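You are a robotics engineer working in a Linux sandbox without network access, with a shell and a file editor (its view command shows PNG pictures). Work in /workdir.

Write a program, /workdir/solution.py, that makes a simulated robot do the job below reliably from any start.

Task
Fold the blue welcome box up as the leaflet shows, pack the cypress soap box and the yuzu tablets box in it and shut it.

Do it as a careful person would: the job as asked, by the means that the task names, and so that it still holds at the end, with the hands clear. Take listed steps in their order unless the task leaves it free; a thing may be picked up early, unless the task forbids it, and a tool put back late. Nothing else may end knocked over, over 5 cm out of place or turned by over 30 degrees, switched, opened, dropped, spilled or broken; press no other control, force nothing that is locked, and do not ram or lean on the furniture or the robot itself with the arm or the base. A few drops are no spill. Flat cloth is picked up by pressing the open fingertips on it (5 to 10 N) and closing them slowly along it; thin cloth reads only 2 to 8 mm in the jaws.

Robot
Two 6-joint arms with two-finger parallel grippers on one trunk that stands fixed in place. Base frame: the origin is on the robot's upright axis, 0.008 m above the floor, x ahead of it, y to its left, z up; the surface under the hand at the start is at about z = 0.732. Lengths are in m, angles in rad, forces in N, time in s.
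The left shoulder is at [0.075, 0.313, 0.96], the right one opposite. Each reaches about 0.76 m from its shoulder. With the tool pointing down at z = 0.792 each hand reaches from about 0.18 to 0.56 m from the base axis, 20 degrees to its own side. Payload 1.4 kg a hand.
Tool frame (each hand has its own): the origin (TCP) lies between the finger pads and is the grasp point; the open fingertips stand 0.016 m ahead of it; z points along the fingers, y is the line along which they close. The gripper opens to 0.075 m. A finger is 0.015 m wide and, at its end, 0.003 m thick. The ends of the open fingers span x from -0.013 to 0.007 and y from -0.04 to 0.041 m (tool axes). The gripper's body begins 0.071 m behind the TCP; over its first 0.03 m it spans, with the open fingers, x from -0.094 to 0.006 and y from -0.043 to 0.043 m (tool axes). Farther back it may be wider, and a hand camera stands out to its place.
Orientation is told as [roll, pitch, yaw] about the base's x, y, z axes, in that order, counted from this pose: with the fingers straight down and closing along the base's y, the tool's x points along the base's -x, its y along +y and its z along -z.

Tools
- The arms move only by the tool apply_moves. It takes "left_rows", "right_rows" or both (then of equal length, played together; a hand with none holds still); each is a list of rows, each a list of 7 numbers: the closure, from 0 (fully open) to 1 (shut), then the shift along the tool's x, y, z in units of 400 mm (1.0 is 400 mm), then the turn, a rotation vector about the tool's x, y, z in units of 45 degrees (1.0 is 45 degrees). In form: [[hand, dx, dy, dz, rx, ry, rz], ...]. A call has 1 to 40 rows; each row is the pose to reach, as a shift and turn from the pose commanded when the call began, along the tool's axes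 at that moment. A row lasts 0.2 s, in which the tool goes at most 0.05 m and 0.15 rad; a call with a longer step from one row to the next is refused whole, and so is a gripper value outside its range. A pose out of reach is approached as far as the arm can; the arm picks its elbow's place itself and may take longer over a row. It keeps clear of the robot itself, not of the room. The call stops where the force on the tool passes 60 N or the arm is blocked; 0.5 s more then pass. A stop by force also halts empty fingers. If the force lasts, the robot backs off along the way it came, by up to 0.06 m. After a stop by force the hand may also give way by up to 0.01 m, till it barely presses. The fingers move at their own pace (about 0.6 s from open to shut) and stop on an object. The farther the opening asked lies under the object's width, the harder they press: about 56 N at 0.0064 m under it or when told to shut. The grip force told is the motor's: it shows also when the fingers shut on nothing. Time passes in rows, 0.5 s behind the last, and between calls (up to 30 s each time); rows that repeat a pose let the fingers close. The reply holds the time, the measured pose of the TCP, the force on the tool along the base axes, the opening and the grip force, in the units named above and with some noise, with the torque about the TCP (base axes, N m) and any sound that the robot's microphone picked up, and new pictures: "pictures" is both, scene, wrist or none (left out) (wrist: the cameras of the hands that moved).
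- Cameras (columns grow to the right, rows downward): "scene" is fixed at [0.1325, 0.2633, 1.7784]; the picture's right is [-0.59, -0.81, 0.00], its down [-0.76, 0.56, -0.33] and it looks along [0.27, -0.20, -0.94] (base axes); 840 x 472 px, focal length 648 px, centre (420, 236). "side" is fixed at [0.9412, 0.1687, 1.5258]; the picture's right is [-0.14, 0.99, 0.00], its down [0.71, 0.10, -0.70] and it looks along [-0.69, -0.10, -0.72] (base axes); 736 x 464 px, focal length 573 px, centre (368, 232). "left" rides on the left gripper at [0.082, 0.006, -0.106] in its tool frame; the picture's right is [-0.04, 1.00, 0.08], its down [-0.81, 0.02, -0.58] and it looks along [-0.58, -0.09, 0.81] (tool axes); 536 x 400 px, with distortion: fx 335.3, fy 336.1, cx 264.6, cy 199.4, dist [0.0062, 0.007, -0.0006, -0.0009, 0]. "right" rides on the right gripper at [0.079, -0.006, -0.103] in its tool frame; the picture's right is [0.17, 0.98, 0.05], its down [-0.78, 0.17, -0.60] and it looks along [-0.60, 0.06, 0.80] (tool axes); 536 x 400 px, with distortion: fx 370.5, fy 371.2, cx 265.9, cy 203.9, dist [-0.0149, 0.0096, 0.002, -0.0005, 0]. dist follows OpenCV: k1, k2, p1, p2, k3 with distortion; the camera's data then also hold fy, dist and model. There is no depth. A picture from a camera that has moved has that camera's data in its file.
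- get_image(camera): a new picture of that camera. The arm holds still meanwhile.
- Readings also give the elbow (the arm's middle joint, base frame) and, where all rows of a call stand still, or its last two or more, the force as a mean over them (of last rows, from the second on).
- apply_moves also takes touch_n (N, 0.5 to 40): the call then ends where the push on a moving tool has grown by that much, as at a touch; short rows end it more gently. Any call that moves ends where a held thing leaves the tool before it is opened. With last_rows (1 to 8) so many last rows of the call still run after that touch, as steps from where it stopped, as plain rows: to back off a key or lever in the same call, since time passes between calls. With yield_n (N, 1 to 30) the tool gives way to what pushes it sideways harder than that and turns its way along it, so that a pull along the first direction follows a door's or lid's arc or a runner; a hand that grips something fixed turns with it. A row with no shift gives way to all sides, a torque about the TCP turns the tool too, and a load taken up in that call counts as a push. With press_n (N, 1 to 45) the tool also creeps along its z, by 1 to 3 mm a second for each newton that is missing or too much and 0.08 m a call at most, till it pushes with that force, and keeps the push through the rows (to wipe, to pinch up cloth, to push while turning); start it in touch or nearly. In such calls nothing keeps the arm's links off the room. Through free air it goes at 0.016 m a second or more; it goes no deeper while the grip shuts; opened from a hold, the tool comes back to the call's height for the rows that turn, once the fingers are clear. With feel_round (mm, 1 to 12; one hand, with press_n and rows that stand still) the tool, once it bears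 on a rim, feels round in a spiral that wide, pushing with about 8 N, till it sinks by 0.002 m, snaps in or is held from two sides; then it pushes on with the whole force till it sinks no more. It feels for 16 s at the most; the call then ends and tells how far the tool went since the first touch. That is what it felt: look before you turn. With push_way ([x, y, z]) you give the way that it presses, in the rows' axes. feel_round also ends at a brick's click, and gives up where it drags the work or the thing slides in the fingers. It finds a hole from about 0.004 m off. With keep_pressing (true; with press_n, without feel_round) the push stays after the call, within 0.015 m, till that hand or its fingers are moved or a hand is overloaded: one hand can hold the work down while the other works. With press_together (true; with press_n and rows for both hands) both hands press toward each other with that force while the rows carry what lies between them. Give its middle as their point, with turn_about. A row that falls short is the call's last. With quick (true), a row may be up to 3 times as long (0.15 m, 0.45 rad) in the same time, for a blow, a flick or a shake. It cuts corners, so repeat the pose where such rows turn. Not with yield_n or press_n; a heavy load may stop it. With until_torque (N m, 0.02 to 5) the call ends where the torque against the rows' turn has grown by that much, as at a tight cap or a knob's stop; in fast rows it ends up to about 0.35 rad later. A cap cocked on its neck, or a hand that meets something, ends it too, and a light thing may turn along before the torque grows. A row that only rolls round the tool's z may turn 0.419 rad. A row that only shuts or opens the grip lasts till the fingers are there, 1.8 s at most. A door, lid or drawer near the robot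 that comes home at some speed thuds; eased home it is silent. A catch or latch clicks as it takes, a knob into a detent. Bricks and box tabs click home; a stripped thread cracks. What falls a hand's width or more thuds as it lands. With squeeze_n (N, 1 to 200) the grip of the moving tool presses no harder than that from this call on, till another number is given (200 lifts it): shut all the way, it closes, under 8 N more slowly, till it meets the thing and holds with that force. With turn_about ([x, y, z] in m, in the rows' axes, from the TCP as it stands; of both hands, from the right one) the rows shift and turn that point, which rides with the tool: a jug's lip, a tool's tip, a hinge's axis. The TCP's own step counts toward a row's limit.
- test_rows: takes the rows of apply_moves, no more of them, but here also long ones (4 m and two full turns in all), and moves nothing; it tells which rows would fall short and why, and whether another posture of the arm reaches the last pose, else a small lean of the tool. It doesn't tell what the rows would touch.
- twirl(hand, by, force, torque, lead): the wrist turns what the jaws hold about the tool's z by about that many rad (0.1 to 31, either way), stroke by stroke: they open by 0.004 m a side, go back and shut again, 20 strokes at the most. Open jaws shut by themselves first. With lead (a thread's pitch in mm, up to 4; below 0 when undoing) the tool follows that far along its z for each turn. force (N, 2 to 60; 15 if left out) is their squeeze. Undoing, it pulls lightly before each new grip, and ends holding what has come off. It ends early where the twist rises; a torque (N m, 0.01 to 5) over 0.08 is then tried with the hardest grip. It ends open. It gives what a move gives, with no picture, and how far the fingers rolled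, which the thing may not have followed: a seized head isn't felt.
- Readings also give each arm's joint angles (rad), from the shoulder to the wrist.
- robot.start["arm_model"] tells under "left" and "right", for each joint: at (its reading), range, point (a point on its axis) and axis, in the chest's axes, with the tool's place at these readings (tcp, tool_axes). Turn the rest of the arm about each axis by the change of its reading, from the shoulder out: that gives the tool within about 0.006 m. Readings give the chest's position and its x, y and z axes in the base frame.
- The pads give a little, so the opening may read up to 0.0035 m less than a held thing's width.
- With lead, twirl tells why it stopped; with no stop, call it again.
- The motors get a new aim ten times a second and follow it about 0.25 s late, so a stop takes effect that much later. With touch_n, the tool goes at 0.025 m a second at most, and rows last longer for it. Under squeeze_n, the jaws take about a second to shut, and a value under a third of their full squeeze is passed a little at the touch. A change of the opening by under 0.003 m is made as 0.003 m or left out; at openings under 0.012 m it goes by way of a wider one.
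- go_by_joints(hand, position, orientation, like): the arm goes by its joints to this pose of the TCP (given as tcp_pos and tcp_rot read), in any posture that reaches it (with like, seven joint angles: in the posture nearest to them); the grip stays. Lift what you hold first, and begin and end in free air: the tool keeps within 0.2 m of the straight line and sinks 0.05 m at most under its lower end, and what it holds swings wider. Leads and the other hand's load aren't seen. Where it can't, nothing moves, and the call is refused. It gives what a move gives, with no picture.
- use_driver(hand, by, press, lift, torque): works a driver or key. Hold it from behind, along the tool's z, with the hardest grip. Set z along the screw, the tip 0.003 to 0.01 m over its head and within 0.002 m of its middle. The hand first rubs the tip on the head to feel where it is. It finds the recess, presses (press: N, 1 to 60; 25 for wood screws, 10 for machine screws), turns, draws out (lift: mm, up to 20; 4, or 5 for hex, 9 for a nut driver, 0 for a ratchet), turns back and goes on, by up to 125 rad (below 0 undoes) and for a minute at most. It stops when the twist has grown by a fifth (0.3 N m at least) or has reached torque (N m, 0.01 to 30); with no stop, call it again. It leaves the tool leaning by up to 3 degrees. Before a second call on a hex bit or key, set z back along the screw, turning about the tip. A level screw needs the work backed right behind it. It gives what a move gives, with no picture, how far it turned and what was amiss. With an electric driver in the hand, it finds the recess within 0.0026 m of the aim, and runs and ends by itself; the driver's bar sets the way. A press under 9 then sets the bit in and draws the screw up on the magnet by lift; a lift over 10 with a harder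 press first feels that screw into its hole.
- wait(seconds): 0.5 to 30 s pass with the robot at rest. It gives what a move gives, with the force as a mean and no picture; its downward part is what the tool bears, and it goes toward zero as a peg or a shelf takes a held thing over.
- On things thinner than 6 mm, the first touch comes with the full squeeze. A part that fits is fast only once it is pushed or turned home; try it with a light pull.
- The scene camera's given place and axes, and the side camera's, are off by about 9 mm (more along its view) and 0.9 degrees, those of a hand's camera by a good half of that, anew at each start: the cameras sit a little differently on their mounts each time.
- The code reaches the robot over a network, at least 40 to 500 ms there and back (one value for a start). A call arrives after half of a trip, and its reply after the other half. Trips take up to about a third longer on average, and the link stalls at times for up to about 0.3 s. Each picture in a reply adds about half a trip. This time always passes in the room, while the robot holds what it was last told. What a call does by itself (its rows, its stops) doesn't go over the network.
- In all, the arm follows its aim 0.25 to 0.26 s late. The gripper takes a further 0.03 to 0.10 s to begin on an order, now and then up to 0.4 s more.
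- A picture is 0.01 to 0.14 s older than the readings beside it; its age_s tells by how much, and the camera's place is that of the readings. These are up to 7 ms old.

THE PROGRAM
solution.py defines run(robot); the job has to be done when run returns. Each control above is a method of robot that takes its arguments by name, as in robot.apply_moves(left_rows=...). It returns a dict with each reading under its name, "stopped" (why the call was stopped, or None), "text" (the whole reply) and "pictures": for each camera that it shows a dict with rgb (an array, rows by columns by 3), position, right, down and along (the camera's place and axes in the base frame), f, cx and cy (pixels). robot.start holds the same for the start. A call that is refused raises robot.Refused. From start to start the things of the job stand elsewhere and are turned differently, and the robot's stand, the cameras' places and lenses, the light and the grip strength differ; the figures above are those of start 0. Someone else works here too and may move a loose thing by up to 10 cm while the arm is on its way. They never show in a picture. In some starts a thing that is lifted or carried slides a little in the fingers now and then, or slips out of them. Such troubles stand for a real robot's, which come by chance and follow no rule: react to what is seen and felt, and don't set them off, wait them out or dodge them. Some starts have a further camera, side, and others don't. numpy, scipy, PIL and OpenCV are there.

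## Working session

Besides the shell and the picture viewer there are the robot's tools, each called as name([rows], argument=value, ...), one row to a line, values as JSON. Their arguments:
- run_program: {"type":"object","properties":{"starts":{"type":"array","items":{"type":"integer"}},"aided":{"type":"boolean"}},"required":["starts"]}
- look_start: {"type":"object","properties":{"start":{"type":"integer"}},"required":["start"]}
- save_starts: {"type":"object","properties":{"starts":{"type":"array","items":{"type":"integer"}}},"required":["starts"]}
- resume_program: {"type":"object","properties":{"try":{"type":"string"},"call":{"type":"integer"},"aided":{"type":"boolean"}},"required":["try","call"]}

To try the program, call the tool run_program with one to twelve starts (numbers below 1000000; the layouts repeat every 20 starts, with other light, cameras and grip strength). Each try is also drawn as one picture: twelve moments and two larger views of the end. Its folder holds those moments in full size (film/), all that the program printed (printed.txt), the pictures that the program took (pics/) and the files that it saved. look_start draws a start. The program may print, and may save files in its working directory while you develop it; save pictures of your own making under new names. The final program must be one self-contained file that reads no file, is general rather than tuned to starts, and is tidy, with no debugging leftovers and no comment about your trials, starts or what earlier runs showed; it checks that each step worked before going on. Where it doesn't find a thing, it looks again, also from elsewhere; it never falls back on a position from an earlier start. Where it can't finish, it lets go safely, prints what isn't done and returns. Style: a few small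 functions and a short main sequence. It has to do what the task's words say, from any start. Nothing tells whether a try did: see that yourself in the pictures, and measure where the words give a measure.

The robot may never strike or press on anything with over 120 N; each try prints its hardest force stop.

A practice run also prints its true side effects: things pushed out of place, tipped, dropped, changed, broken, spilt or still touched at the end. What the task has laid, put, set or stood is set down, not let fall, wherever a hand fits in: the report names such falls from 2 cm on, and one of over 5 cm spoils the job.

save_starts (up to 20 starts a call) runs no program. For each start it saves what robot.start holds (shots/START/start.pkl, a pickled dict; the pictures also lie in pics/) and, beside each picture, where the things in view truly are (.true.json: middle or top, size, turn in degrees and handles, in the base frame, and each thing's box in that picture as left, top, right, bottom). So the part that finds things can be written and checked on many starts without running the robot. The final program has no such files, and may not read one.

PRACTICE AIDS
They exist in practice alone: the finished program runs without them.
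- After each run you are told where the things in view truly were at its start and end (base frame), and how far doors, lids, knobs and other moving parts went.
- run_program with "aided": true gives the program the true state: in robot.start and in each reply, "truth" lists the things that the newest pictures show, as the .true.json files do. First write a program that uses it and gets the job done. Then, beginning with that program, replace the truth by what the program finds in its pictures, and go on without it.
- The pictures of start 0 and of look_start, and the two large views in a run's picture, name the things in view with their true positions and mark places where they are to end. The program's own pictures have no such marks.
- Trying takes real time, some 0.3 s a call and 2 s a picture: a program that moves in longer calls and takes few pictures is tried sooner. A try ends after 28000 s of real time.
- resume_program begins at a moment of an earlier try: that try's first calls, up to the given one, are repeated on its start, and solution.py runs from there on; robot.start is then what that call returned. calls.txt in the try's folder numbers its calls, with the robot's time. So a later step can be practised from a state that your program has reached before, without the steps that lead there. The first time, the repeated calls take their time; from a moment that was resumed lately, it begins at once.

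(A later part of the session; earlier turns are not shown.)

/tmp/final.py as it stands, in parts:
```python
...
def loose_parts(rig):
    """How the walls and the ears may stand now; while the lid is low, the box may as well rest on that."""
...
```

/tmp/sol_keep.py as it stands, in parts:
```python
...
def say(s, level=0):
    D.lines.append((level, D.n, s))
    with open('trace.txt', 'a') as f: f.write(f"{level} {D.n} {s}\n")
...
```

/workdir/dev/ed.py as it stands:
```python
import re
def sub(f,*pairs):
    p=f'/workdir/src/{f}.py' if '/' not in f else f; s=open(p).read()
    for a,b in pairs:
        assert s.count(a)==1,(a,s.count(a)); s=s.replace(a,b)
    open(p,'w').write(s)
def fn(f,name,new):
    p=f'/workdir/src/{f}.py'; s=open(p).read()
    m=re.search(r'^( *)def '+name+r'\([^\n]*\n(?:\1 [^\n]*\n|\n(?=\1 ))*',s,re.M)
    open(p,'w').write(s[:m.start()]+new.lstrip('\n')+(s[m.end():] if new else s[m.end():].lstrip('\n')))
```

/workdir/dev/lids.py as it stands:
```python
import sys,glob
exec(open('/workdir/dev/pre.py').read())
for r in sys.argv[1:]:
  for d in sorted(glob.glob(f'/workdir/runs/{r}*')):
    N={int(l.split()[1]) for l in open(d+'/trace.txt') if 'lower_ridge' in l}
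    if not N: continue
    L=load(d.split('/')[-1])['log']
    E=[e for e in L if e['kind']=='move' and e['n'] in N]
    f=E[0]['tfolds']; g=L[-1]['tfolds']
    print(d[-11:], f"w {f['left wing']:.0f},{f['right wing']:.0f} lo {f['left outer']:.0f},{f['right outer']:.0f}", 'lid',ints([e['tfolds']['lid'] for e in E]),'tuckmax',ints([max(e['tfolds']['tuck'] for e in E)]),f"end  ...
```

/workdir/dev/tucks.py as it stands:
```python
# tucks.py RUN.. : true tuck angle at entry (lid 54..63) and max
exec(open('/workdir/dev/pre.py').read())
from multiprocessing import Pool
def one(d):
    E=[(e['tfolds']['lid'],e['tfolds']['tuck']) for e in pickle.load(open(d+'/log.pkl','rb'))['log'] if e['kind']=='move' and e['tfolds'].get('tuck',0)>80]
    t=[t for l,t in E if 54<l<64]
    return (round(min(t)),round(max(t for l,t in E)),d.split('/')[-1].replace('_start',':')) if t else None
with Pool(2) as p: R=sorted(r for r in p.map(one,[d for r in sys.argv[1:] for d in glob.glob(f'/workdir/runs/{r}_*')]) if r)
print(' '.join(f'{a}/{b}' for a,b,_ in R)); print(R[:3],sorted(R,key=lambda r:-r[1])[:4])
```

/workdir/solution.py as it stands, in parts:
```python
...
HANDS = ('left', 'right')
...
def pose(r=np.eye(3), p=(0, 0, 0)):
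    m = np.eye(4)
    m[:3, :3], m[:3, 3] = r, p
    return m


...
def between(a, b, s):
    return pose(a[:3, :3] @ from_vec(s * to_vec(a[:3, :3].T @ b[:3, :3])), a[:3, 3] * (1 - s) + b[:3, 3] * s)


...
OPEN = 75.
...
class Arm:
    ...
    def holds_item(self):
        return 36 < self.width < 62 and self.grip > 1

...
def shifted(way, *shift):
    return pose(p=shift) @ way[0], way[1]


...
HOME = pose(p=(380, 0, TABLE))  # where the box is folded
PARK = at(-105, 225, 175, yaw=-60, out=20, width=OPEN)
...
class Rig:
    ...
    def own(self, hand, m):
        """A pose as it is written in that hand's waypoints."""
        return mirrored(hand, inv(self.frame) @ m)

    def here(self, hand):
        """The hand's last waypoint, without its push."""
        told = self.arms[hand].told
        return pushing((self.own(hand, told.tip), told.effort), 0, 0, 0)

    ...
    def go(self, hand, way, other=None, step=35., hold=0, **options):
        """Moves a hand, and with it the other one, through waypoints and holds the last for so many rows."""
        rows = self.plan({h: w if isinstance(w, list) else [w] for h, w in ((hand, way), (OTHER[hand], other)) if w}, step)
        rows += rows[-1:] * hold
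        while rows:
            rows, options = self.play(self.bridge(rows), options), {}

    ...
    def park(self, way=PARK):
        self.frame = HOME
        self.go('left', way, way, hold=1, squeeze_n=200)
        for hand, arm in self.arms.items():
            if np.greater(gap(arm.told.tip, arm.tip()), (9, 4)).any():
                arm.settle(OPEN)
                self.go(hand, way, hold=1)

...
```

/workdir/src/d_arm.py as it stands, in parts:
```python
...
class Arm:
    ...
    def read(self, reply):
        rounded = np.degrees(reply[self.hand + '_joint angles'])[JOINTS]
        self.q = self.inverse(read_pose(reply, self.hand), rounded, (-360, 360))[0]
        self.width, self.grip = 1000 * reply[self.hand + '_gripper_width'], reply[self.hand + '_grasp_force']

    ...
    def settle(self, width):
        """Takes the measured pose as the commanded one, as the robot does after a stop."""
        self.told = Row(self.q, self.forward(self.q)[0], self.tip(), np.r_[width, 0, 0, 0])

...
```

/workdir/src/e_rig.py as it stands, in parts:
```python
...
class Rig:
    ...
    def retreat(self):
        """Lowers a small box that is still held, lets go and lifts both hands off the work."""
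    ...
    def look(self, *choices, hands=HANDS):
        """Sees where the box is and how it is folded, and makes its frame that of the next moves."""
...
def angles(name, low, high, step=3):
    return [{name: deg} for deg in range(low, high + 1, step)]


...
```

```bash
cd /workdir && cat src/a_geo.py src/b_box.py src/c_see.py src/f_items.py
```

```text
"""Folds the mailer box, packs the two small boxes in it and shuts it.

Lengths are in mm, angles in degrees, forces in N; poses are 4x4 matrices. The box frame lies on the table under the
middle of the box's floor, with x toward the lid. Moves are written for the left hand and mirrored for the right.
"""
import re
from collections import namedtuple
from contextlib import suppress
from itertools import product

import cv2
import numpy as np
from scipy.ndimage import uniform_filter1d
from scipy.spatial.transform import Rotation

inv, norm = np.linalg.inv, np.linalg.norm
HANDS = ('left', 'right')
SIDE = {'left': 1, 'right': -1}
OTHER = {'left': 'right', 'right': 'left'}
DOWN = np.diag([-1., 1., -1.])


def turn(axis, deg):
    x, y, z = axis
    k = np.array([[0, -z, y], [z, 0, -x], [-y, x, 0]], float)
    a = np.radians(deg)
    return np.eye(3) + np.sin(a) * k + (1 - np.cos(a)) * k @ k


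def rx(deg):
    return turn((1, 0, 0), deg)


def ry(deg):
    return turn((0, 1, 0), deg)


def rz(deg):
    return turn((0, 0, 1), deg)


def from_vec(v):
    n = norm(v)
    return turn(np.asarray(v) / n, n) if n > 1e-12 else np.eye(3)


def to_vec(r):
    return Rotation.from_matrix(r).as_rotvec(degrees=True)


def pose(r=np.eye(3), p=(0, 0, 0)):
    m = np.eye(4)
    m[:3, :3], m[:3, 3] = r, p
    return m


def nudge(v):
    """The pose for a shift v[:3] and a rotation vector v[3:]."""
    return pose(from_vec(v[3:6]), v[:3])


def about(point, axis, deg):
    r = turn(axis, deg)
    return pose(r, point - r @ point)


def carry(m, points):
    return np.asarray(points, float) @ m[:3, :3].T + m[:3, 3]


def between(a, b, s):
    return pose(a[:3, :3] @ from_vec(s * to_vec(a[:3, :3].T @ b[:3, :3])), a[:3, 3] * (1 - s) + b[:3, 3] * s)


def gap(a, b):
    """The distance and the angle between two poses."""
    return norm(a[:3, 3] - b[:3, 3]), norm(to_vec(a[:3, :3].T @ b[:3, :3]))


def read_pose(reply, hand):
    r = Rotation.from_euler('xyz', reply[hand + '_tcp_rot']).as_matrix()
    return pose(r @ DOWN, 1000 * np.array(reply[hand + '_tcp_pos']))


def camera_pose(pic):
    r = Rotation.from_matrix(np.stack([pic['right'], pic['down'], pic['along']], 1)).as_matrix()
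    return pose(r, 1000 * np.array(pic['position']))


def project(pic, cam, points):
    p = (np.asarray(points, float) - cam[:3, 3]) @ cam[:3, :3]
    z = np.maximum(p[..., 2], 1.)
    x, y = p[..., 0] / z, p[..., 1] / z
    k1, k2, p1, p2 = pic.get('dist', np.zeros(5))[:4]
    r = np.minimum(x * x + y * y, 2.)
    f, near = 1 + k1 * r + k2 * r * r, r < 2
    x, y = (x * f + near * (2 * p1 * x * y + p2 * (r + 2 * x * x)),
            y * f + near * (p1 * (r + 2 * y * y) + 2 * p2 * x * y))
    return np.stack([pic['f'] * x + pic['cx'] - .5, pic.get('fy', pic['f']) * y + pic['cy'] - .5], -1)


def sample(image, uv):
    uv = np.clip(uv, -1e4, 1e4).astype(np.float32)
    return cv2.remap(image, uv[..., 0], uv[..., 1], cv2.INTER_LINEAR)


def solve(residuals, sigma, tolerance, x):
    """Robust least squares with a prior of zero +- sigma: the parameters and their information matrix."""
    prior = np.diag(np.power(sigma, -2.))
    for _ in range(3):
        r = residuals(x)
        j = np.stack([(residuals(x + .01 * e) - r) / .01 for e in np.eye(len(x))], 1)
        weighted = j.T / (1 + (r / tolerance) ** 2)
        information = weighted @ j + prior
        x = x - np.linalg.solve(information, weighted @ r + prior @ x)
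    return x, information


# ---------------------------------------------------------------- the box's shape

CARD = 3.


def cut_blank():
    """name: (parent, a point on the crease, the crease's axis, outline) for each panel of the flat blank."""
    def both(half):
        return half + [(x, -y) for x, y in half[::-1]]

    tuck = [(209, 77.3), (238, 77.3), (246.5, 76), (254.5, 70.8), (259.6, 62.7), (260.9, 54)]
    ear = [(54.8, 90), (54.8, 134.7), (57.8, 137.7), (91.7, 137.7), (106, 113.2), (107.9, 90)]
    wing = [(111.2, 82.2), (117.6, 99.8), (128.1, 112.1), (140, 121.9), (155, 131.1), (185.9, 131.1), (202.4, 82.2)]
    panels = {'floor': (None, (0, 1, 0), both([(51.5, 93.2), (-51.5, 93.2)])),
              'front': ('floor', (0, 1, 0), both([(-51.5, 90), (-109.4, 90)])),
              'back': ('floor', (0, -1, 0), both([(51.5, 90), (109.5, 90)])),
              'lid': ('back', (0, -1, 0), both([(109.5, 82.2), (209, 82.2)])),
              'tuck': ('lid', (0, -1, 0), both(tuck))}
    for hand, s in SIDE.items():
        for name, parent, outline in (
                ('front ear', 'front', [(-x, y) for x, y in ear]), ('back ear', 'back', ear), ('wing', 'lid', wing),
                ('outer', 'floor', [(-52.8, 93.2), (-52.8, 151.4), (52.8, 151.4), (52.8, 93.2)]),
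                ('top', hand + ' outer', [(-49, 151.4), (-49, 158.1), (49, 158.1), (49, 151.4)]),
                ('inner', hand + ' top', [(-48.8, 158.1), (-46, 214.6), (46, 214.6), (48.8, 158.1)])):
            panels[f'{hand} {name}'] = (parent, (s, 0, 0), [(x, s * y) for x, y in outline])
    return {name: (parent, np.r_[outline[0], 0.], axis, np.c_[outline, np.zeros(len(outline))])
            for name, (parent, axis, outline) in panels.items()}


PANELS = cut_blank()


def card_surfaces():
    """The planes that bound the panels (plane, blue or not, panel) and points on their rims (point, tangent, panel)."""
    planes, rims = [], []
    for n, (name, (_, _, _, outline)) in enumerate(PANELS.items()):
        creases = [(p, axis) for other, (parent, p, axis, _) in PANELS.items() if name in (other, parent)]
        planes += [(0, 0, s, -CARD / 2, 1, n) for s in (1, -1)]
        for a, b in zip(outline, np.roll(outline, 1, 0)):
            along = (b - a) / norm(b - a)
            out = np.cross(along, (0, 0, 1))
            out *= np.sign(out @ (a - outline.mean(0)))
            planes.append((*out, -out @ a, any(norm(np.cross([a - p, b - p], axis)) < .1 for p, axis in creases), n))
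            rims += [(*p[:2], s * CARD / 2, *along, n) for s in (1, -1)
                     for p in np.linspace(a, b, int(norm(b - a) / 5) + 2)[1:-1]]
    planes, rims = np.array(planes), np.array(rims)
    return planes[:, :4], planes[:, 4] > 0, planes[:, 5].astype(int), rims[:, :3], rims[:, 3:6], rims[:, 6].astype(int)


PLANES, PLANE_BLUE, PLANE_PANEL, RIM, RIM_ALONG, RIM_PANEL = card_surfaces()


def panel_poses(folds):
    """Each panel's pose in the box frame at these angles of the creases."""
    poses = {None: pose(p=(0, 0, CARD / 2))}
    for name, (parent, point, axis, _) in PANELS.items():
        poses[name] = poses[parent] @ about(point, axis, folds[name]) if folds.get(name) else poses[parent]
    return {name: poses[name] for name in PANELS}


def outlines(place, folds):
    return [carry(place @ m, PANELS[name][3]) for name, m in panel_poses(folds).items()]


def rim_points(folds, which, ahead=0.):
    m = np.array(list(panel_poses(folds).values()))[RIM_PANEL[which]]
    return np.einsum('nij,nj->ni', m[:, :3, :3], RIM[which] + ahead * RIM_ALONG[which]) + m[:, :3, 3]


def meets_blue(folds, eye, rays):
    """Whether each ray first meets a blue face of the card, and not a brown cut edge or nothing."""
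    planes = np.einsum('ni,nij->nj', PLANES, inv(list(panel_poses(folds).values()))[PLANE_PANEL])
    slope = (planes[:, :3] @ rays.T).astype(np.float32) + 1e-9
    depth = -(planes @ np.r_[eye, 1]).astype(np.float32)[:, None] / slope
    nearest, blue = np.full(len(rays), np.inf), np.zeros(len(rays), bool)
    for n in range(len(PANELS)):
        own = PLANE_PANEL == n
        entries = np.where(slope[own] < 0, depth[own], 0)
        entry = entries.max(0)
        hit = entry < np.minimum(nearest, np.where(slope[own] > 0, depth[own], np.inf).min(0))
        nearest[hit], blue[hit] = entry[hit], PLANE_BLUE[own][entries[:, hit].argmax(0)]
    return blue


# ---------------------------------------------------------------- seeing

BLUE = 1.55  # the card's blue over its red, at the least, in a balanced picture
CELL = 2.
MAP = np.stack(np.meshgrid(np.arange(-100, 900, CELL), np.arange(-700, 700, CELL), 0., indexing='ij'), -1)[:, :, 0]


def cells(points):
    """Where points lie in MAP, as OpenCV's columns and rows."""
    return np.round((points - MAP[0, 0])[:, 1::-1] / CELL).astype(np.int32)


def cooled(pic, gain):
    """A picture with its blue raised against its red."""
    return {**pic, 'rgb': cv2.transform(pic['rgb'], np.diag([gain ** -.5, 1, gain ** .5]))}


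class View:
    """A picture and the pose of its camera."""

    def __init__(self, pic, camera):
        self.pic, self.camera = pic, camera
        rgb = pic['rgb'].astype(np.float32)
        soft = cv2.GaussianBlur(rgb, (0, 0), .7)
        self.tint = rgb[..., 2] - rgb[..., 0]
        cold = (soft[..., 2] - soft[..., 0]) / (soft.sum(2) + 30)
        self.blue = np.clip(cold / np.clip(.7 * np.median(np.r_[cold[cold > .04], .17]), .06, .12), -1, 1)
        warm = soft[..., 0] - soft[..., 2]
        self.bare = cv2.erode(np.uint8(warm > max(8, .45 * np.percentile(warm, 80))), np.ones((5, 5)))

    def borders(self, camera, folds):
        """The rim points at which blue should end, their pixels and the outward normals there."""
        which = np.arange(len(RIM))
        points, ahead = rim_points(folds, which), rim_points(folds, which, 1.)
        rays = points - camera[:3, 3]
        aside = np.cross(rays, ahead - points)
        aside *= (.5 / self.pic['f'] * norm(rays, axis=1) / (norm(aside, axis=1) + 1e-9))[:, None]
        inner, outer = meets_blue(folds, camera[:3, 3], np.r_[rays - aside, rays + aside]).reshape(2, -1)
        aside *= (1. * inner - outer)[:, None]
        uv, on, off = project(self.pic, camera, [points, ahead, points + aside])
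        normals = (on - uv)[:, ::-1] * (1, -1)
        normals *= (np.sign(((off - uv) * normals).sum(1)) / (norm(normals, axis=1) + 1e-9))[:, None]
        keep = (inner != outer) & (uv > 6).all(1) & (uv < np.subtract(self.blue.shape[::-1], 7)).all(1)
        keep[keep] = meets_blue(folds, camera[:3, 3], (rays - 4.5 * aside)[keep])  # a face seen edge-on shows no colour
        return which[keep], uv[keep], normals[keep]

    def edges(self, camera, folds, reach):
        """Like borders, but with the pixels at which blue does end, looked for within reach."""
        which, uv, normals = self.borders(camera, folds)
        if not len(which):
            return which, uv, normals
        steps = np.arange(-reach - 2.5, reach + 2.6, .5)
        lines, along = uv[:, None] + steps[:, None] * normals[:, None], normals[:, None, ::-1] * (1, -1)
        tint, blue = (sum(sample(m, lines + k * along) for k in (-1, 0, 1)) / 3 for m in (self.tint, self.blue))
        drop = tint[:, 2:-6] - tint[:, 6:-2]
        ends = (blue[:, :-8] > .6) & (np.minimum(blue[:, 6:-2], blue[:, 8:]) < .2)
        i, k = np.arange(len(uv)), np.argmax((drop * ends)[:, 1:-1], 1) + 1
        a, b, c = drop[i, k - 1], drop[i, k], drop[i, k + 1]
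        offset = steps[k + 4] + .25 * (a - c) / np.minimum(a - 2 * b + c, -1e-3)
        seen = uv + offset[:, None] * normals
        across, aside = (np.abs(seen @ d.T - (uv * d).sum(1)) for d in (normals, along[:, 0]))
        rivals = (normals @ normals.T > .8) & (aside < 5) & (across < np.abs(offset)[:, None] - 1)
        found = ends[i, k] & (b >= np.maximum(a, c)) & (b > 8) & ~rivals.any(1)
        return which[found], seen[found], normals[found]

    def support(self, place, folds):
        """How well the picture bears out the box's borders, less the bare table that shows where card should be."""
        _, uv, normals = self.borders(inv(place) @ self.camera, folds)
        if not len(uv):
            return 0.
        inner, *outer = np.maximum(sample(self.blue, np.array([uv + k * normals for k in (-1.8, .8, 1.6)])), 0)
        shape = np.zeros_like(self.bare)
        for p in outlines(place, folds):
            cv2.fillConvexPoly(shape, np.round(project(self.pic, self.camera, p)).astype(np.int32), 1)
        pixel = norm((self.camera - place)[:3, 3]) / self.pic['f']
        return np.sum(inner * (1 - 1.7 * np.minimum(*outer)) - .3) - np.count_nonzero(shape & self.bare) * pixel ** 2 / 15

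    def from_above(self, image, height):
        """An image of this view, laid out on MAP at that height."""
        return sample(image, project(self.pic, self.camera, MAP + (0, 0, height)))


def fit_edges(views, model, sigma, reaches):
    """Fits x so that model(x), each view's camera in the box frame and the folds, explains the edges seen.

    Gives x, its information matrix and the number of rim points that agree."""
    x = np.zeros(len(sigma))
    for reach in reaches:
        cameras, folds = model(x)
        found = [view.edges(camera, folds, reach) for view, camera in zip(views, cameras)]

        def misses(y):
            cameras, folds = model(y)
            return np.concatenate([((project(view.pic, camera, rim_points(folds, which)) - uv) * normals).sum(1)
                                   for view, camera, (which, uv, normals) in zip(views, cameras, found)])

        x, information = solve(misses, sigma, reach / 4, x)
    return x, information, np.sum(np.abs(misses(x)) < .8)


def search_box(view, place, folds, reach, turns):
    """The place near this one at which the box's silhouette covers the blue in the picture best, and how well."""
    half = int(300 / CELL)
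    (column, row), = cells(place[None, :3, 3])
    size = 2 * (half + int(reach / CELL)) + 1
    blue = cv2.getRectSubPix(view.from_above(view.blue, place[2, 3]), (size, size), (float(column), float(row)))
    eye, found = view.camera[:3, 3] - place[:3, 3], []
    for deg in turns:
        turned, shape = pose(rz(deg) @ place[:3, :3]), np.zeros((2 * half + 1,) * 2, np.float32)
        for p in outlines(turned, folds):
            shadow = eye + (p - eye) * eye[2] / (eye[2] - p[:, 2:])
            cv2.fillConvexPoly(shape, np.round(shadow[:, 1::-1] / CELL + half).astype(np.int32), 1)
        pattern = 2 * shape - cv2.dilate(shape, np.ones((17, 17)))
        _, score, _, at_cell = cv2.minMaxLoc(cv2.matchTemplate(blue, pattern, cv2.TM_CCORR))
        shift = CELL * (np.array(at_cell[::-1]) - int(reach / CELL))
        found.append((pose(p=place[:3, 3] + (*shift, 0)) @ turned, score / np.abs(pattern).sum()))
    return max(found, key=lambda f: f[1])


def aim_camera(view, place, spread):
    """The camera's pose, within spread of the given one, at which the flat blank covers the blue in the picture best."""
    inside = np.zeros(MAP.shape[:2], np.uint8)
    for p in outlines(place, {}):
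        cv2.fillConvexPoly(inside, cells(p), 1)
    signs = (2. * inside - cv2.dilate(inside, np.ones((21, 21))))[::4, ::4]
    points, signs = MAP[::4, ::4][signs != 0] + (0, 0, place[2, 3] + CARD), signs[signs != 0]
    camera = view.camera
    for limit in (spread, spread / 2.5, spread / 6):
        tilts = np.linspace(-limit, limit, 9)
        camera = max((camera @ nudge((0, 0, 3 * z, a, b, c)) for a, b, c, z in product(tilts, tilts, *[tilts[1::3]] * 2)),
                     key=lambda m: sample(view.blue, project(view.pic, m, points[None]))[0] @ signs)
    return camera


def fit_camera(view, place, spreads):
    """The camera's pose over the flat blank and its information matrix, or None; its aim may be off by these spreads."""
    def fit(camera):
        x, information, count = fit_edges([view], lambda y: ([camera @ nudge(y)], {}), [15] * 3 + [3] * 3, (14, 9, 5, 3, 2))
        return count, camera @ nudge(x), information

    count, camera, information = max((fit(inv(place) @ aim_camera(view, place, s)) for s in spreads), key=lambda f: f[0])
    return (camera, information) if count > max(60, .25 * len(view.borders(camera, {})[0])) else None


def fit_box(views, place, folds, free):
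    """The box's place and free folds from a close guess at them, and the number of rim points that agree."""
    def state(y):
        return place @ pose(rz(y[2]), (*y[:2], 0)), {**folds, **{name: folds[name] + d for name, d in zip(free, y[3:])}}

    def model(y):
        moved, bent = state(y)
        return [inv(moved) @ view.camera for view in views], bent

    x, _, count = fit_edges(views, model, [10, 10, 5] + [2] * len(free), (8, 4, 2, 2))
    return *state(x), count


def track_box(views, place, folds, choices):
    """The box's place and folds now, from what they were; each of the choices lists what some folds may have become."""
    def refine(place, folds):
        for _ in range(2):
            for choice in choices:
                folds = max(({**folds, **change} for change in choice),
                            key=lambda f: sum(view.support(place, f) for view in views))
            place, folds, count = fit_box(views, place, folds, free)
        return place, folds, count

    named = {name for choice in choices for name in choice[0]}
    free = [name for name in folds if name in named or folds['left outer'] < 82]  # rolled sides make the tray rigid
    guesses = [place, search_box(views[0], place, folds, 130, range(-40, 41, 2))[0]]
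    if np.less(gap(*guesses), (5, 2.5)).all():
        guesses.pop()
    return max((refine(guess, folds) for guess in guesses), key=lambda fit: fit[2])


# ---------------------------------------------------------------- finding the small boxes

LENGTHS, WIDTHS, HEIGHT = range(68, 101, 4), range(44, 57, 4), 17.
Item = namedtuple('Item', 'score place size')


def surfaces(view):
    """A picture's colours on a log scale, how much each pixel looks like wood, and how much like a pale carton."""
    rgb = view.pic['rgb'].astype(np.float32)
    light = rgb.sum(2) + 30
    wood = np.clip((-view.tint / light - .06) / .04, 0, 1)
    pale = np.clip(5 * light / np.average(light, weights=wood + 1e-6) - 2, 0, 1) * (view.blue < .6)
    return np.log(rgb + 30), wood, pale.astype(np.float32)


def edge_maps(image):
    """How clearly an edge runs across the rows, and across the columns, at each cell of an image."""
    down, right = (norm(cv2.Sobel(cv2.blur(image, size), cv2.CV_32F, *order), axis=2) / 8
                   for size, order in (((3, 1), (0, 1)), ((1, 3), (1, 0))))
    return [np.maximum(a - 2 * b - .01, 0) / (a + .02) for a, b in ((down, right), (right, down))]


def item_scores(view, maps, frame, grid):
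    """For each point of a grid, how well a small box along the frame's x fits there, and its best length and width."""
    (colours, wood, pale), camera = maps, inv(frame) @ view.camera
    high, low = (project(view.pic, camera, grid + (0, 0, z)) for z in (HEIGHT, 0))
    inner, outer = (cv2.boxFilter(sample(wood, low), -1, size, normalize=False) for size in ((39, 59), (53, 73)))
    score, sizes = (outer - inner) / (53 * 73 - 39 * 59) * cv2.blur(sample(pale, high), (19, 31)), []
    edges, toward = [edge_maps(sample(colours, uv)) for uv in (high, low)], camera[:3, 3] - grid
    for axis, spans, side in ((0, LENGTHS, WIDTHS[0]), (1, WIDTHS, LENGTHS[0])):
        top, foot = (uniform_filter1d(m[axis], int(side / CELL) + 1, 1 - axis) for m in edges)
        ahead, behind = (top + .4 * foot * (s * toward[..., axis] > .15 * toward[..., 2]) for s in (1, -1))
        pairs = np.array([np.roll(ahead, -k, axis) * np.roll(behind, k, axis) for k in np.int32(np.divide(spans, 2 * CELL))])
        score *= np.sqrt(np.abs(pairs.max(0)))
        sizes.append(np.take(spans, pairs.argmax(0)))
    return score, np.stack(sizes, -1)


def apart(items):
    """The items, the clearest first, without those that overlap a clearer one."""
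    kept = []
    for item in sorted(items, key=lambda i: -i.score):
        if all(gap(item.place, other.place)[0] > 55 for other in kept):
            kept.append(item)
    return kept


def find_items(view, centre, reach):
    """What looks like a small box on the table within reach of a point."""
    steps, maps, found = np.arange(-reach - 70, reach + 70, CELL), surfaces(view), []
    grid = np.stack(np.meshgrid(steps, steps, 0., indexing='ij'), -1)[:, :, 0]
    for deg in range(0, 180, 4):
        frame = pose(rz(deg), (*centre[:2], TABLE))
        score, sizes = item_scores(view, maps, frame, grid)
        peaks = (score > .12) & (score == cv2.dilate(score, np.ones((25, 25)))) & (norm(grid, axis=2) < reach)
        found += [Item(s, frame @ pose(p=p), size) for s, p, size in zip(score[peaks], grid[peaks], sizes[peaks])]
    return apart(found)


def spot_items(rig, count):
    """That many small boxes outside of the big one, as the scene camera and the hands' cameras see them together."""
    for way in (AWAY, at(-80, 380, 230, yaw=0, width=OPEN), at(-100, 260, 230, yaw=-30, width=OPEN)):
        rig.park(way)
        scene, seen = rig.view('scene'), []
        for hand in HANDS:
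            seen += [item for view in (scene, rig.view(hand)) for item in find_items(view, (450, 280 * SIDE[hand]), 350)
                     if item.place[1, 3] * SIDE[hand] > 0 and gap(item.place, rig.place)[0] > 80]
        items = apart(item._replace(score=sum(i.score for i in seen if gap(i.place, item.place)[0] < 15)) for item in seen)
        if len(items) >= count and items[count - 1].score > .4:
            return items[:count]
    raise Trouble('a small box is not to be seen')
```

```bash
cd /workdir && tail -n 25 runs/111_start362/trace.txt | cut -c1-400; echo ------; tail -n 12 runs/111_start326/trace.txt | cut -c1-400; cat dev/mk.sh; cat dev/hook.py | head -120
```

```text
1 127 slide+26 |box 5,0,-1| l -58,198,3.6 e-1,-1,2 r -54,191,3.9 e-1,1,1
1 128 slide+26 |box 11,1,-2| l -50,198,3.2 e0,-1,1 r -51,190,3.8 e-1,1,1
1 129 slide+26 |box 18,1,-2| l -42,198,4.2 e1,-1,1 r -46,190,3.5 e-1,1,1
1 130 slide+28 |box 18,1,-2| l -49,223,80.4 e-1,-3,-2 r -54,216,80.7 e-3,1,-2
1 131 park+2 |box 18,1,-2| l -102,225,173 e3,0,-2 r -103,225,175 e2,0,0
0 134   look 384,6,-1 e-1,-1,0 back44-1
0 134 pry right -38 45
1 135 pry+7 || r -78,42,14 e-2,-3,3
1 136 pry+8 || r -84,49,-6 e-8,4,-7
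1 137 pry+9 |box -3,1,0| r -84,50,-6 e-10,5,-7 w67
1 138 pry+10 front=38 back=42|box 4,1,0| r -73,47,15 e-7,2,-8 w54
1 139 pry+11 front=12|box 3,1,0| r -86,47,14 e-12,2,-2
1 140 pry+12 |box 6,0,1| r -75,44,107 e0,-1,-3
1 141 park+2 |box 6,0,1| l -103,225,174 e2,0,-1 r -105,223,174 e0,-2,-1
0 144   look 389,5,0 e-1,-1,0 front12-2 back42-0
0 144 pry right -38 45
1 145 pry+7 || r -76,44,12 e-1,-1,2
1 146 pry+8 || r -83,50,-6 e-7,5,-7
1 147 pry+9 |box -3,1,0| r -83,50,-6 e-9,5,-7 w67
0 148 ! pry+10 stopped in row 11 (right hand): the force on the tool passed its limit at 60 N (the readings are from after the stop); the commanded pose is
1 148 pry+10 front=24|| r -79,50,23 e-13,5,0 w56
0 148 TROUBLE a move has ended early (stopped in row 11 (right hand): the force on the tool passed its limit at 60 N (the readings are from after the stop); the commanded pose is now the measured one)
0 149 ! retreat+8 right hand : row 5 (row 5: joint 4 at its end (1 is at the shoulder); short by 0.014 m and 0.0 rad)
1 149 retreat+8 front=18|box 3,-2,0| l -102,225,174 e0,0,0 r -71,47,28 e-1,2,-102
0 149 FAILED a move has ended early (out of reach)
------
1 1 park+2 || l -181,529,210 e-1,-1,0 r -181,527,209 e-1,-3,-1
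0 2 blank 298,178,8
1 3 survey+9 || l -100,321,152 e0,1,2
1 5 survey+9 || l -99,280,92 e1,0,2
1 7 survey+9 || l -19,241,152 e1,1,2
1 9 survey+9 || l -102,320,89 e-2,0,-1
1 11 survey+9 || l -139,200,150 e1,0,0
1 13 survey+9 || l -141,280,150 e-1,0,0
1 15 survey+9 || l -101,119,90 e-1,-1,0
0 17 ! survey+9 left hand : row 10 (row 10: the arm would meet the robot's body; short by 0.02 m and 0.122 rad)
1 17 survey+9 || l -136,262,89 e4,-18,-1
0 17 FAILED a move has ended early (out of reach)
#!/bin/bash
# mk.sh [python assignments: RESUME=('046_start9',120) STOP='pry' PICS=('roll_side',)]
cd /workdir; (cat src/*.py dev/hook.py; echo "RESUME, STOP, PICS = None, None, ()"; for a in "$@"; do echo "$a"; done) > solution.py; python3 -m py_compile solution.py


# ================================================================ DEV HOOK
import pickle, time, glob, sys, os, traceback
np.set_printoptions(precision=1, suppress=True, linewidth=200)
TN = {'front': 'front wall', 'back': 'back wall', 'lid': 'lid', 'tuck': 'tuck flap'}
for _h in HANDS:
    TN.update({f'{_h} {a}': f'{_h} {b}' for a, b in (('front ear', 'front ear'), ('back ear', 'back ear'), ('outer', 'outer wall'), ('top', 'wall top'), ('inner', 'inner wall'), ('wing', 'lid wing'))})
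SL = "slide"
KNOWN = ('time', 'left_', 'right_', 'left joints', 'right joints', 'chest', 'taken', 'stops so far')
def ints(v): return ','.join(str(int(round(x))) for x in v)
def short(k): return ''.join(w[0] for w in k.split()) if ' ' in k else k
def xyw(m): return np.r_[m[:2, 3], to_vec(m[:3, :3])[2]]
class D:
    log, truth, n, W, rig, shown, lines, states, t0 = [], {}, 0, None, None, {}, [], {}, time.time()
def say(s, level=0):
    D.lines.append((level, D.n, s))
    with open('trace.txt', 'a') as f: f.write(f"{level} {D.n} {s}\n")
def where():
    f = sys._getframe(); o = []
    while f:
        if f.f_code.co_name not in ('where', 'note', 'call', 'play', 'go', 'view', 'run', 'attempt', 'dev_attempt', 'dev_play', 'dev_look', '<listcomp>', '<genexpr>', '<dictcomp>', 'carry_to'):
            return f'{f.f_code.co_name}+{f.f_lineno - f.f_code.co_firstlineno}'
        f = f.f_back
def tfolds(): return {'floor': D.truth.get('blue welcome box', {}).get('tilt', 0), **{k: D.truth.get('blue welcome box ' + v, {}).get('now', 0.) for k, v in TN.items()}}
def tpose(name, deg=0):
    t = D.truth.get(name)
    if t is None: return None
    m = pose(rz(t['yaw'] + deg), (*1000 * np.array(t['centre'][:2]), TABLE))
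    return m if D.W is None else D.W @ m
def tbox(): return tpose('blue welcome box', 90)
class Proxy:
    def __init__(self, robot): self._r, self.start, self.Refused = robot, robot.start, robot.Refused; self.note(robot.start)
    def note(self, reply):
        for t in reply.get('truth') or []: D.truth[t['name']] = t
        for l in reply['text'].split('\n'):
            if not l.startswith(KNOWN): say(f"! {where()} {l.replace('out of reach, approached as far as the arm can', '')[:140]}", int('left the tool' in l))
    def __getattr__(self, k):
        def call(**a):
            if k == 'apply_moves' and any(where().startswith(p) for p in PICS): a['pictures'] = 'both'
            r = getattr(self._r, k)(**a); D.n += 1; self.note(r); D.reply = r
            return r
        return call
def record(rig, kind, **k):
    D.log.append(dict(kind=kind, n=D.n, tag=where(), frame=rig.frame, place=rig.place, folds=dict(rig.folds), tbox=tbox(), tfolds=tfolds(), items={n: (tpose(n), D.truth[n]) for n in D.truth if n.endswith(('soap box', 'tablets box'))},
                      qs={h: a.q for h, a in rig.arms.items()}, ws={h: a.width for h, a in rig.arms.items()}, **k))
_play, _view, _look, _attempt, _spot, _find, _fb = Rig.play, Rig.view, Rig.look, attempt, spot_items, find_items, find_blank
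def dev_play(rig, rows, options):
    last = rows[:40][-1]
    try: return _play(rig, rows, options)
    finally:
        record(rig, 'move')
        for c, p in (D.reply.get('pictures') or {}).items():
            if c != 'side': record(rig, 'pic', cam=c, pic=p, camera=rig.scene if c == 'scene' else rig.arms[c].camera(p))
        f = tfolds(); ch = {k: v for k, v in f.items() if abs(v - D.shown.get(k, 0)) > 1.5}; D.shown.update(ch)
        e = ' '.join(f"{h[0]} {ints(rig.own(h, a.tip())[:2, 3])},{rig.own(h, a.tip())[2, 3]:.{int(where().startswith(SL))}f} e{ints((rig.own(h, a.tip()) - rig.own(h, last[h].tip))[:3, 3])}" + (f" w{a.width:.0f}" if abs(a.width - last[h].effort[0]) > 2 else '') for h, a in rig.arms.items() if h in last)
        b = xyw(inv(rig.place) @ tbox()) if D.truth and D.W is not None else [0]
        say(f"{where()} {' '.join(f'{short(k)}={v:.0f}' for k, v in ch.items())}|{'box ' + ints(b) if max(map(abs, b)) > 2.5 else ''}| {e}" + ''.join(f' {f[k] if k in f else D.reply[k]:.1f}' for k in FINE), 1)
def dev_view(rig, camera):
    v = _view(rig, camera); record(rig, 'pic', cam=camera, pic=v.pic, camera=v.camera); D.log[-1]['tag'] = sys._getframe(1).f_code.co_name + ' ' + sys._getframe(2).f_code.co_name
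    return v
def dev_look(rig, *choices, hands=HANDS):
    before = rig.place, dict(rig.folds); t = time.time()
    try: _look(rig, *choices, hands=hands)
    finally:
        record(rig, 'look', before=before, choices=choices, hands=hands); f = tfolds(); names = {k for c in choices for d in c for k in d} - {'floor'}
        if D.truth: say(f"  look {ints(xyw(rig.place))} e{ints(xyw(inv(tbox()) @ rig.place))} " + ' '.join(f'{short(k)}{f[k]:.0f}{v - f[k]:+.0f}' for k, v in rig.folds.items() if k in names or abs(v - f[k]) > (4 if ' ' not in k else 15) or abs(f[k] - D.lastf.get(k, 0)) > 4))
        else: say(f"  look {ints(xyw(rig.place))} " + ' '.join(f'{short(k)}{v:.0f}' for k, v in rig.folds.items() if k in names))
        D.lastf = f
D.lastf = {}
def snapshot(rig):
    D.states[D.n] = pickle.dumps(dict(time=D.reply.get('time'), step=D.step, W=D.W, truth=D.truth, rig={k: v for k, v in vars(rig).items() if k not in ('robot', 'arms')}, arms={h: dict(vars(a), told=tuple(a.told), lens=dict(a.lens, rgb=np.zeros((*a.lens['rgb'].shape[:2], 0)))) for h, a in rig.arms.items()}))
def dev_attempt(rig, action, *args):
    if action.__name__ == STOP: raise SystemExit
    snapshot(rig); say(f"{action.__name__} {' '.join(str(a) for a in args if isinstance(a, (str, int)))}")
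    def act(*a):
        try: action(*a)
        except Trouble as e: say(f'TROUBLE {e}'); raise
    o = _attempt(rig, act, *args)
    if ONCE: raise SystemExit
    if action.__name__ in ('put_in', 'set_aside', 'close_lid') and D.truth:
        say('  ' + ' '.join(f"{n[0]} {ints(xyw(inv(tbox()) @ tpose(n)))} z{1000 * (t['foot_top_z'][0] - D.truth['blue welcome box']['foot_top_z'][0]):.0f} t{t['tilt']}" for n, t in D.truth.items() if n.endswith(('soap box', 'tablets box'))))
    return o
def item_text(i):
    T = [tpose(n) for n in D.truth if n.endswith(('soap box', 'tablets box'))]
    e = min((xyw(inv(t) @ i.place) for t in T), key=lambda e: norm(e[:2])) if T else None
    return f"{i.score:.2f}@{ints(i.place[:2, 3])}" + (f" e{ints([*e[:2], (e[2] + 90) % 180 - 90])}" if e is not None and norm(e[:2]) < 40 else '')
def spot_items(rig, count):
    o = _spot(rig, count); say('  spot ' + ' | '.join(map(item_text, o))); return o
def find_items(view, centre, reach, *a):
    o = _find(view, centre, reach, *a)
    if reach < 200: say('  near ' + ' | '.join(map(item_text, o[:2])))
    return o
_contents = contents
def contents(rig):
    o = _contents(rig); say('  near c' + ints(100 * o)); return o
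def find_blank(rig):
    _fb(rig); say(f'blank {ints(xyw(rig.place))}')
Rig.play, Rig.view, Rig.look, attempt = dev_play, dev_view, dev_look, dev_attempt
def run(robot):
    first = 0
    try:
        if 'arm_model' in robot.start and not RESUME: rig = Rig(Proxy(robot))
        else:
            S = pickle.load(open(glob.glob(f'/workdir/runs/{RESUME[0]}*')[0] + '/states.pkl', 'rb')); s = pickle.loads(S[RESUME[1]])
            rig = Rig.__new__(Rig); rig.goal = 380.; vars(rig).update(s['rig']); rig.arms = {}; D.W, D.truth, D.n, first = s['W'], s['truth'], RESUME[1], s['step']; D.reply = robot.start; D.shown = tfolds()
            for h, v in s['arms'].items(): rig.arms[h] = Arm.__new__(Arm); vars(rig.arms[h]).update(v, told=Row(*v['told']))
            rig.robot = Proxy(robot); rig.folds.update(FIX)
            for h, a in rig.arms.items():
                if not hasattr(a, 'lens'): a.lens = rig.view(h).pic; a.eye = pose(p=(0, 0, -TIP)) @ a.bracket(a.lens)
        D.rig, D.step = rig, first
        if DO: exec(DO, {**globals(), 'rig': rig}); raise SystemExit
        for D.step in range(first, len(STEPS)):
            STEPS[D.step][1](rig)
            if D.step == 0:
                if D.truth: D.W = rig.place @ inv(tbox())
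                say('cal ' + ' '.join(f'{ints(a.offsets)} m{ints(a.mount[:3, 3])}' for a in rig.arms.values()) + (f' W{ints(xyw(inv(HOME) @ D.W @ HOME))}' if D.truth else '')); snapshot(rig)
        say('DONE')
    except Trouble as e: say(f'FAILED {e}')
    except SystemExit: say('STOP')
```

```bash
cd /workdir && python3 dev/tucks.py 111 098 2>&1 | tail -40; python3 dev/lids.py 111 2>&1 | tail -20
```

```text
112/112 112/112 112/113 112/113 114/114 116/116 116/116 116/117 116/117 116/118 116/119 116/120 116/120 117/117 117/119 119/119 119/122 120/122 123/124 123/125 123/128 127/129
[(112, 112, '098:55'), (112, 112, '098:72'), (112, 113, '098:59')] [(127, 129, '098:71'), (123, 128, '111:224'), (123, 125, '098:63'), (123, 124, '111:300')]
11_start111 w 90,91 lo 90,90 lid 11,18,28,33,38,42,49,54,61,65,69 tuckmax 120 end 91.5 w 90,91
11_start212 w 91,92 lo 90,90 lid 11,18,28,33,38,43,49,56,61,66,68 tuckmax 119 end 91.5 w 91,92
11_start213 w 92,92 lo 90,90 lid 12,20,29,34,36,41,45,52,58,63,67 tuckmax 116 end 91.5 w 92,92
11_start218 w 92,93 lo 90,90 lid 11,19,28,33,38,42,48,54,60,65,69 tuckmax 117 end 91.5 w 92,93
11_start224 w 91,92 lo 90,90 lid 11,17,27,32,36,40,47,46,51,55,58,60,65 tuckmax 128 end 91.3 w 91,92
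11_start231 w 91,93 lo 90,90 lid 11,17,27,33,38,42,48,56,62,66,69 tuckmax 120 end 91.5 w 91,93
11_start300 w 92,93 lo 90,90 lid 10,14,14,17,24,31,39,45,52,57,61,65 tuckmax 124 end 91.4 w 92,93
11_start301 w 88,92 lo 90,90 lid 12,17,25,32,36,41,46,52,57,62,66 tuckmax 119 end 91.5 w 89,92
11_start304 w 91,92 lo 90,90 lid 13,20,31,35,39,44,48,56,61,67 tuckmax 122 end 91.5 w 91,91
11_start357 w 92,93 lo 90,90 lid 10,16,25,30,35,39,45,52,57,62,65 tuckmax 116 end 91.5 w 92,93
```

```bash
cd /workdir && python3 - <<'EOF'
import sys; sys.path.insert(0,'dev')
from ed import sub
sub('e_rig', ('''        self.frame, ways = HOME, []
        for hand, arm in self.arms.items():
            if arm.holds_item():
                self.go(hand, shifted(self.here(hand), 0, 0, 5 - self.here(hand)[0][2, 3]), step=10)
            slack = self.own(hand, arm.tip()), np.r_[min(OPEN, arm.width + 10), 0, 0, 0]
            ways.append([slack] * 4 + [shifted(slack, 0, 0, max(0, 130 - slack[0][2, 3]))])
        self.go('left', *ways, squeeze_n=200)
        self.park()
''', '''        def rise(hand, share):
            tip, effort = self.own(hand, self.arms[hand].tip()), np.r_[min(OPEN, self.arms[hand].width + 10), 0, 0, 0]
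            high = pose(between(tip, PARK[0], share)[:3, :3], (*tip[:2, 3], max(130, tip[2, 3])))
            return [(tip, effort)] * 4 + [(high, effort)]

        self.frame = HOME
        for hand, arm in self.arms.items():
            if arm.holds_item():
                self.go(hand, shifted(self.here(hand), 0, 0, 5 - self.here(hand)[0][2, 3]), step=10)
        for share in (0, .2, .5):  # a hand that cannot rise as it is turned turns toward PARK on the way
            with suppress(Trouble):
                self.go('left', *(rise(hand, share) for hand in HANDS), squeeze_n=200)
                break
        self.park()
'''))
EOF
dev/mk.sh "RESUME=('111_start362',144)" "STOP='fold_back'"; tail -n 30 dev/hook.py | cut -c1-250; tail -4 solution.py
```

```text
def find_blank(rig):
    _fb(rig); say(f'blank {ints(xyw(rig.place))}')
Rig.play, Rig.view, Rig.look, attempt = dev_play, dev_view, dev_look, dev_attempt
def run(robot):
    first = 0
    try:
        if 'arm_model' in robot.start and not RESUME: rig = Rig(Proxy(robot))
        else:
            S = pickle.load(open(glob.glob(f'/workdir/runs/{RESUME[0]}*')[0] + '/states.pkl', 'rb')); s = pickle.loads(S[RESUME[1]])
            rig = Rig.__new__(Rig); rig.goal = 380.; vars(rig).update(s['rig']); rig.arms = {}; D.W, D.truth, D.n, first = s['W'], s['truth'], RESUME[1], s['step']; D.reply = robot.start; D.shown = tfolds()
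            for h, v in s['arms'].items(): rig.arms[h] = Arm.__new__(Arm); vars(rig.arms[h]).update(v, told=Row(*v['told']))
            rig.robot = Proxy(robot); rig.folds.update(FIX)
            for h, a in rig.arms.items():
                if not hasattr(a, 'lens'): a.lens = rig.view(h).pic; a.eye = pose(p=(0, 0, -TIP)) @ a.bracket(a.lens)
        D.rig, D.step = rig, first
        if DO: exec(DO, {**globals(), 'rig': rig}); raise SystemExit
        for D.step in range(first, len(STEPS)):
            STEPS[D.step][1](rig)
            if D.step == 0:
                if D.truth: D.W = rig.place @ inv(tbox())
                say('cal ' + ' '.join(f'{ints(a.offsets)} m{ints(a.mount[:3, 3])}' for a in rig.arms.values()) + (f' W{ints(xyw(inv(HOME) @ D.W @ HOME))}' if D.truth else '')); snapshot(rig)
        say('DONE')
    except Trouble as e: say(f'FAILED {e}')
    except SystemExit: say('STOP')
    except Exception: say('CRASH ' + traceback.format_exc()[-700:].replace('\n', ' // '))
    finally:
        print(D.lines[-1][2], round(time.time() - D.t0), 's')
        pickle.dump(D.states, open('states.pkl', 'wb'))
        pickle.dump(dict(log=D.log, arms={h: dict(vars(a), told=None) for h, a in D.rig.arms.items()}), open('log.pkl', 'wb'))
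FIX, ONCE, FINE, DO = {}, False, (), None
FIX, ONCE, FINE, DO = {}, False, (), None
RESUME, STOP, PICS = None, None, ()
RESUME=('111_start362',144)
STOP='fold_back'
```

resume_program(try="111_start362", call=144, aided=true)

```text
start 362: the program ran to its end; ended at 295 s after 22 calls; force stops 0; side effects: none; picture: runs/112_start362/film.png
truly, at the start (base frame, m): blue welcome box middle [0.424, -0.014, 0.733], turned -55.0 degrees; cypress soap box middle [0.575, -0.233, 0.741], turned -16.0 degrees; blue welcome box inside top [0.428, -0.012, 0.735], turned -55.0 degrees; yuzu tablets box middle [0.501, 0.308, 0.739], turned 144.0 degrees; blue welcome box right front ear middle [0.423, -0.151, 0.733], turned to -0.0 degrees (shut 90.0, open 0.0); blue welcome box left inner wall middle [0.318, 0.139, 0.733], turned to -0.0 degrees (shut 90.0, open 0.0); blue welcome box left wall top middle [0.336, 0.114, 0.733], turned to -0.0 degrees (shut 90.0, open 0.0); blue welcome box left outer wall middle [0.355, 0.087, 0.733], turned to -0.0 degrees (shut 90.0, open 0.0); blue welcome box right outer wall middle [0.494, -0.115, 0.733], turned to -0.0 degrees (shut 90.0, open 0.0); blue welcome box right wall top middle [0.512, -0.141, 0.733], turned to -0.0 degrees (shut 90.0, open 0.0); blue welcome box left front ear middle [0.295, 0.034, 0.733], turned to -0.0 degrees (shut 90.0, open 0.0); blue welcome box front wall middle [0.358, -0.059, 0.733], turned to 0.0 degrees (shut 90.0, open 0.0); blue welcome box right inner wall middle [0.53, -0.167, 0.733], turned to -0.0 degrees (shut 90.0, open 0.0); blue welcome box left back ear middle [0.425, 0.124, 0.733], turned to 0.0 degrees (shut 90.0, open 0.0); blue welcome box right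 back ear middle [0.553, -0.061, 0.733], turned to 0.0 degrees (shut 90.0, open 0.0); blue welcome box left lid wing middle [0.497, 0.162, 0.733], turned to 0.0 degrees (shut 90.0, open 0.0)
truly, at the end (base frame, m): blue welcome box middle [0.379, 0.009, 0.733], turned -89.0 degrees; cypress soap box middle [0.551, -0.271, 0.741], turned 0.0 degrees; blue welcome box inside top [0.383, 0.009, 0.735], turned -89.0 degrees; yuzu tablets box middle [0.501, 0.308, 0.739], turned 144.0 degrees; blue welcome box left front ear middle [0.3, 0.12, 0.742], turned to 1.3 degrees (shut 90.0, open 0.0); blue welcome box left inner wall middle [0.376, 0.195, 0.733], turned to -0.0 degrees (shut 90.0, open 0.0); blue welcome box right front ear middle [0.304, -0.105, 0.742], turned to 0.7 degrees (shut 90.0, open 0.0); blue welcome box right inner wall middle [0.382, -0.178, 0.733], turned to 0.3 degrees (shut 90.0, open 0.0); blue welcome box left wall top middle [0.377, 0.163, 0.733], turned to -0.0 degrees (shut 90.0, open 0.0); blue welcome box right wall top middle [0.382, -0.146, 0.733], turned to -0.4 degrees (shut 90.0, open 0.0); blue welcome box left outer wall middle [0.377, 0.131, 0.733], turned to 0.1 degrees (shut 90.0, open 0.0); blue welcome box right outer wall middle [0.381, -0.114, 0.733], turned to 0.1 degrees (shut 90.0, open 0.0); blue welcome box left back ear middle [0.45, 0.122, 0.752], turned to 1.1 degrees (shut 90.0, open 0.0); blue welcome box right back ear middle [0.453, -0.103, 0.751], turned to 0.0 degrees (shut 90.0, open 0.0); blue welcome box left lid wing middle [0.511, 0.114, 0.805], turned to 1.3 degrees (shut 90.0, open 0.0); blue welcome box front wall middle [0.301, 0.007, 0.742], turned to 18.6 degrees (shut 90.0, open 0.0)
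truly, parts that move: blue welcome box right front ear turns from 90 (shut) to 0 (open) degrees: -0 at the start, -0 to 0.8 on the way, 0.7 at the end; blue welcome box left inner wall turns from 90 (shut) to 0 (open) degrees: -0 at the start, -0 to -0 on the way, -0 at the end; blue welcome box left wall top turns from 90 (shut) to 0 (open) degrees: -0 at the start, -0 to 0.1 on the way, -0 at the end; blue welcome box left outer wall turns from 90 (shut) to 0 (open) degrees: -0 at the start, -0 to 1.1 on the way, 0.1 at the end; blue welcome box right outer wall turns from 90 (shut) to 0 (open) degrees: -0 at the start, -0 to 0.7 on the way, 0.1 at the end; blue welcome box right wall top turns from 90 (shut) to 0 (open) degrees: -0 at the start, -0.5 to -0 on the way, -0.4 at the end; blue welcome box left front ear turns from 90 (shut) to 0 (open) degrees: -0 at the start, -0 to 1.4 on the way, 1.3 at the end; blue welcome box front wall turns from 90 (shut) to 0 (open) degrees: 0 at the start, 0 to 50 on the way, 18.6 at the end
STOP 316 s
```

```bash
cd /workdir && cut -c1-260 runs/112_start362/trace.txt; cat dev/do.sh
```

```text
0 144 pry right -38 45
1 145 pry+7 || r -76,44,12 e-1,-1,1
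1 146 pry+8 || r -82,49,-6 e-7,4,-7
1 147 pry+9 |box -3,1,0| r -82,49,-6 e-9,4,-7 w67
1 148 pry+10 front=50|box 5,0,0| r -70,47,14 e-4,2,-8 w53
1 149 pry+11 front=19|box 5,0,0| r -84,47,14 e-10,2,-2
1 150 pry+12 |box 6,0,0| r -76,46,108 e0,1,-2
1 151 park+2 |box 6,0,0| l -103,224,174 e2,-1,-1 r -104,225,174 e1,0,-1
0 154   look 395,4,1 e0,-1,1 front19-1 back41-0
0 154 slide 
1 155 slide+22 || l 75,199,5.6 e2,0,3 r 79,189,5.5 e0,0,3
1 156 slide+23 || l 73,201,2.2 e-1,1,-1 r 76,191,1.2 e-3,2,-2
1 157 slide+26 || l 70,200,3.3 e3,1,2 r 76,190,2.2 e3,1,2
1 158 slide+26 || l 66,200,3.0 e4,1,2 r 72,189,2.1 e5,0,2
1 159 slide+26 || l 61,200,3.0 e4,1,2 r 65,191,2.3 e6,1,2
1 160 slide+26 |box -5,1,-1| l 56,200,3.0 e5,2,2 r 58,190,2.4 e7,0,2
1 161 slide+26 |box -11,1,-1| l 49,199,3.3 e4,1,2 r 54,190,2.4 e11,1,2
1 162 slide+28 |box -15,1,-1| l 49,222,81.3 e-3,-3,-1 r 47,218,78.6 e-3,1,-4
1 163 park+2 |box -15,1,-1| l -103,224,175 e2,-1,0 r -104,225,176 e1,0,1
0 166   look 380,4,0 e0,-1,0 back41-1
0 166 STOP
#!/bin/bash
# do.sh RUN call [assignments] <<< code : resumes and runs the code with rig
r=$1; n=$2; shift 2; /workdir/dev/mk.sh "RESUME=('$r',$n)" "DO=r'''$(cat)
'''" "$@"
```

```bash
cd /workdir && dev/do.sh 111_start362 144 <<'EOF'
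for a in rig.arms.values():
    a.read(rig.robot.start); a.settle(20. if a.hand == 'right' else OPEN)
    say(f'{a.q} {a.range.T} {a.offsets}')
rig.retreat()
rig.look(*loose_parts(rig), angles('front', 3, 108, 2))
EOF
```

```text
(no output)
```

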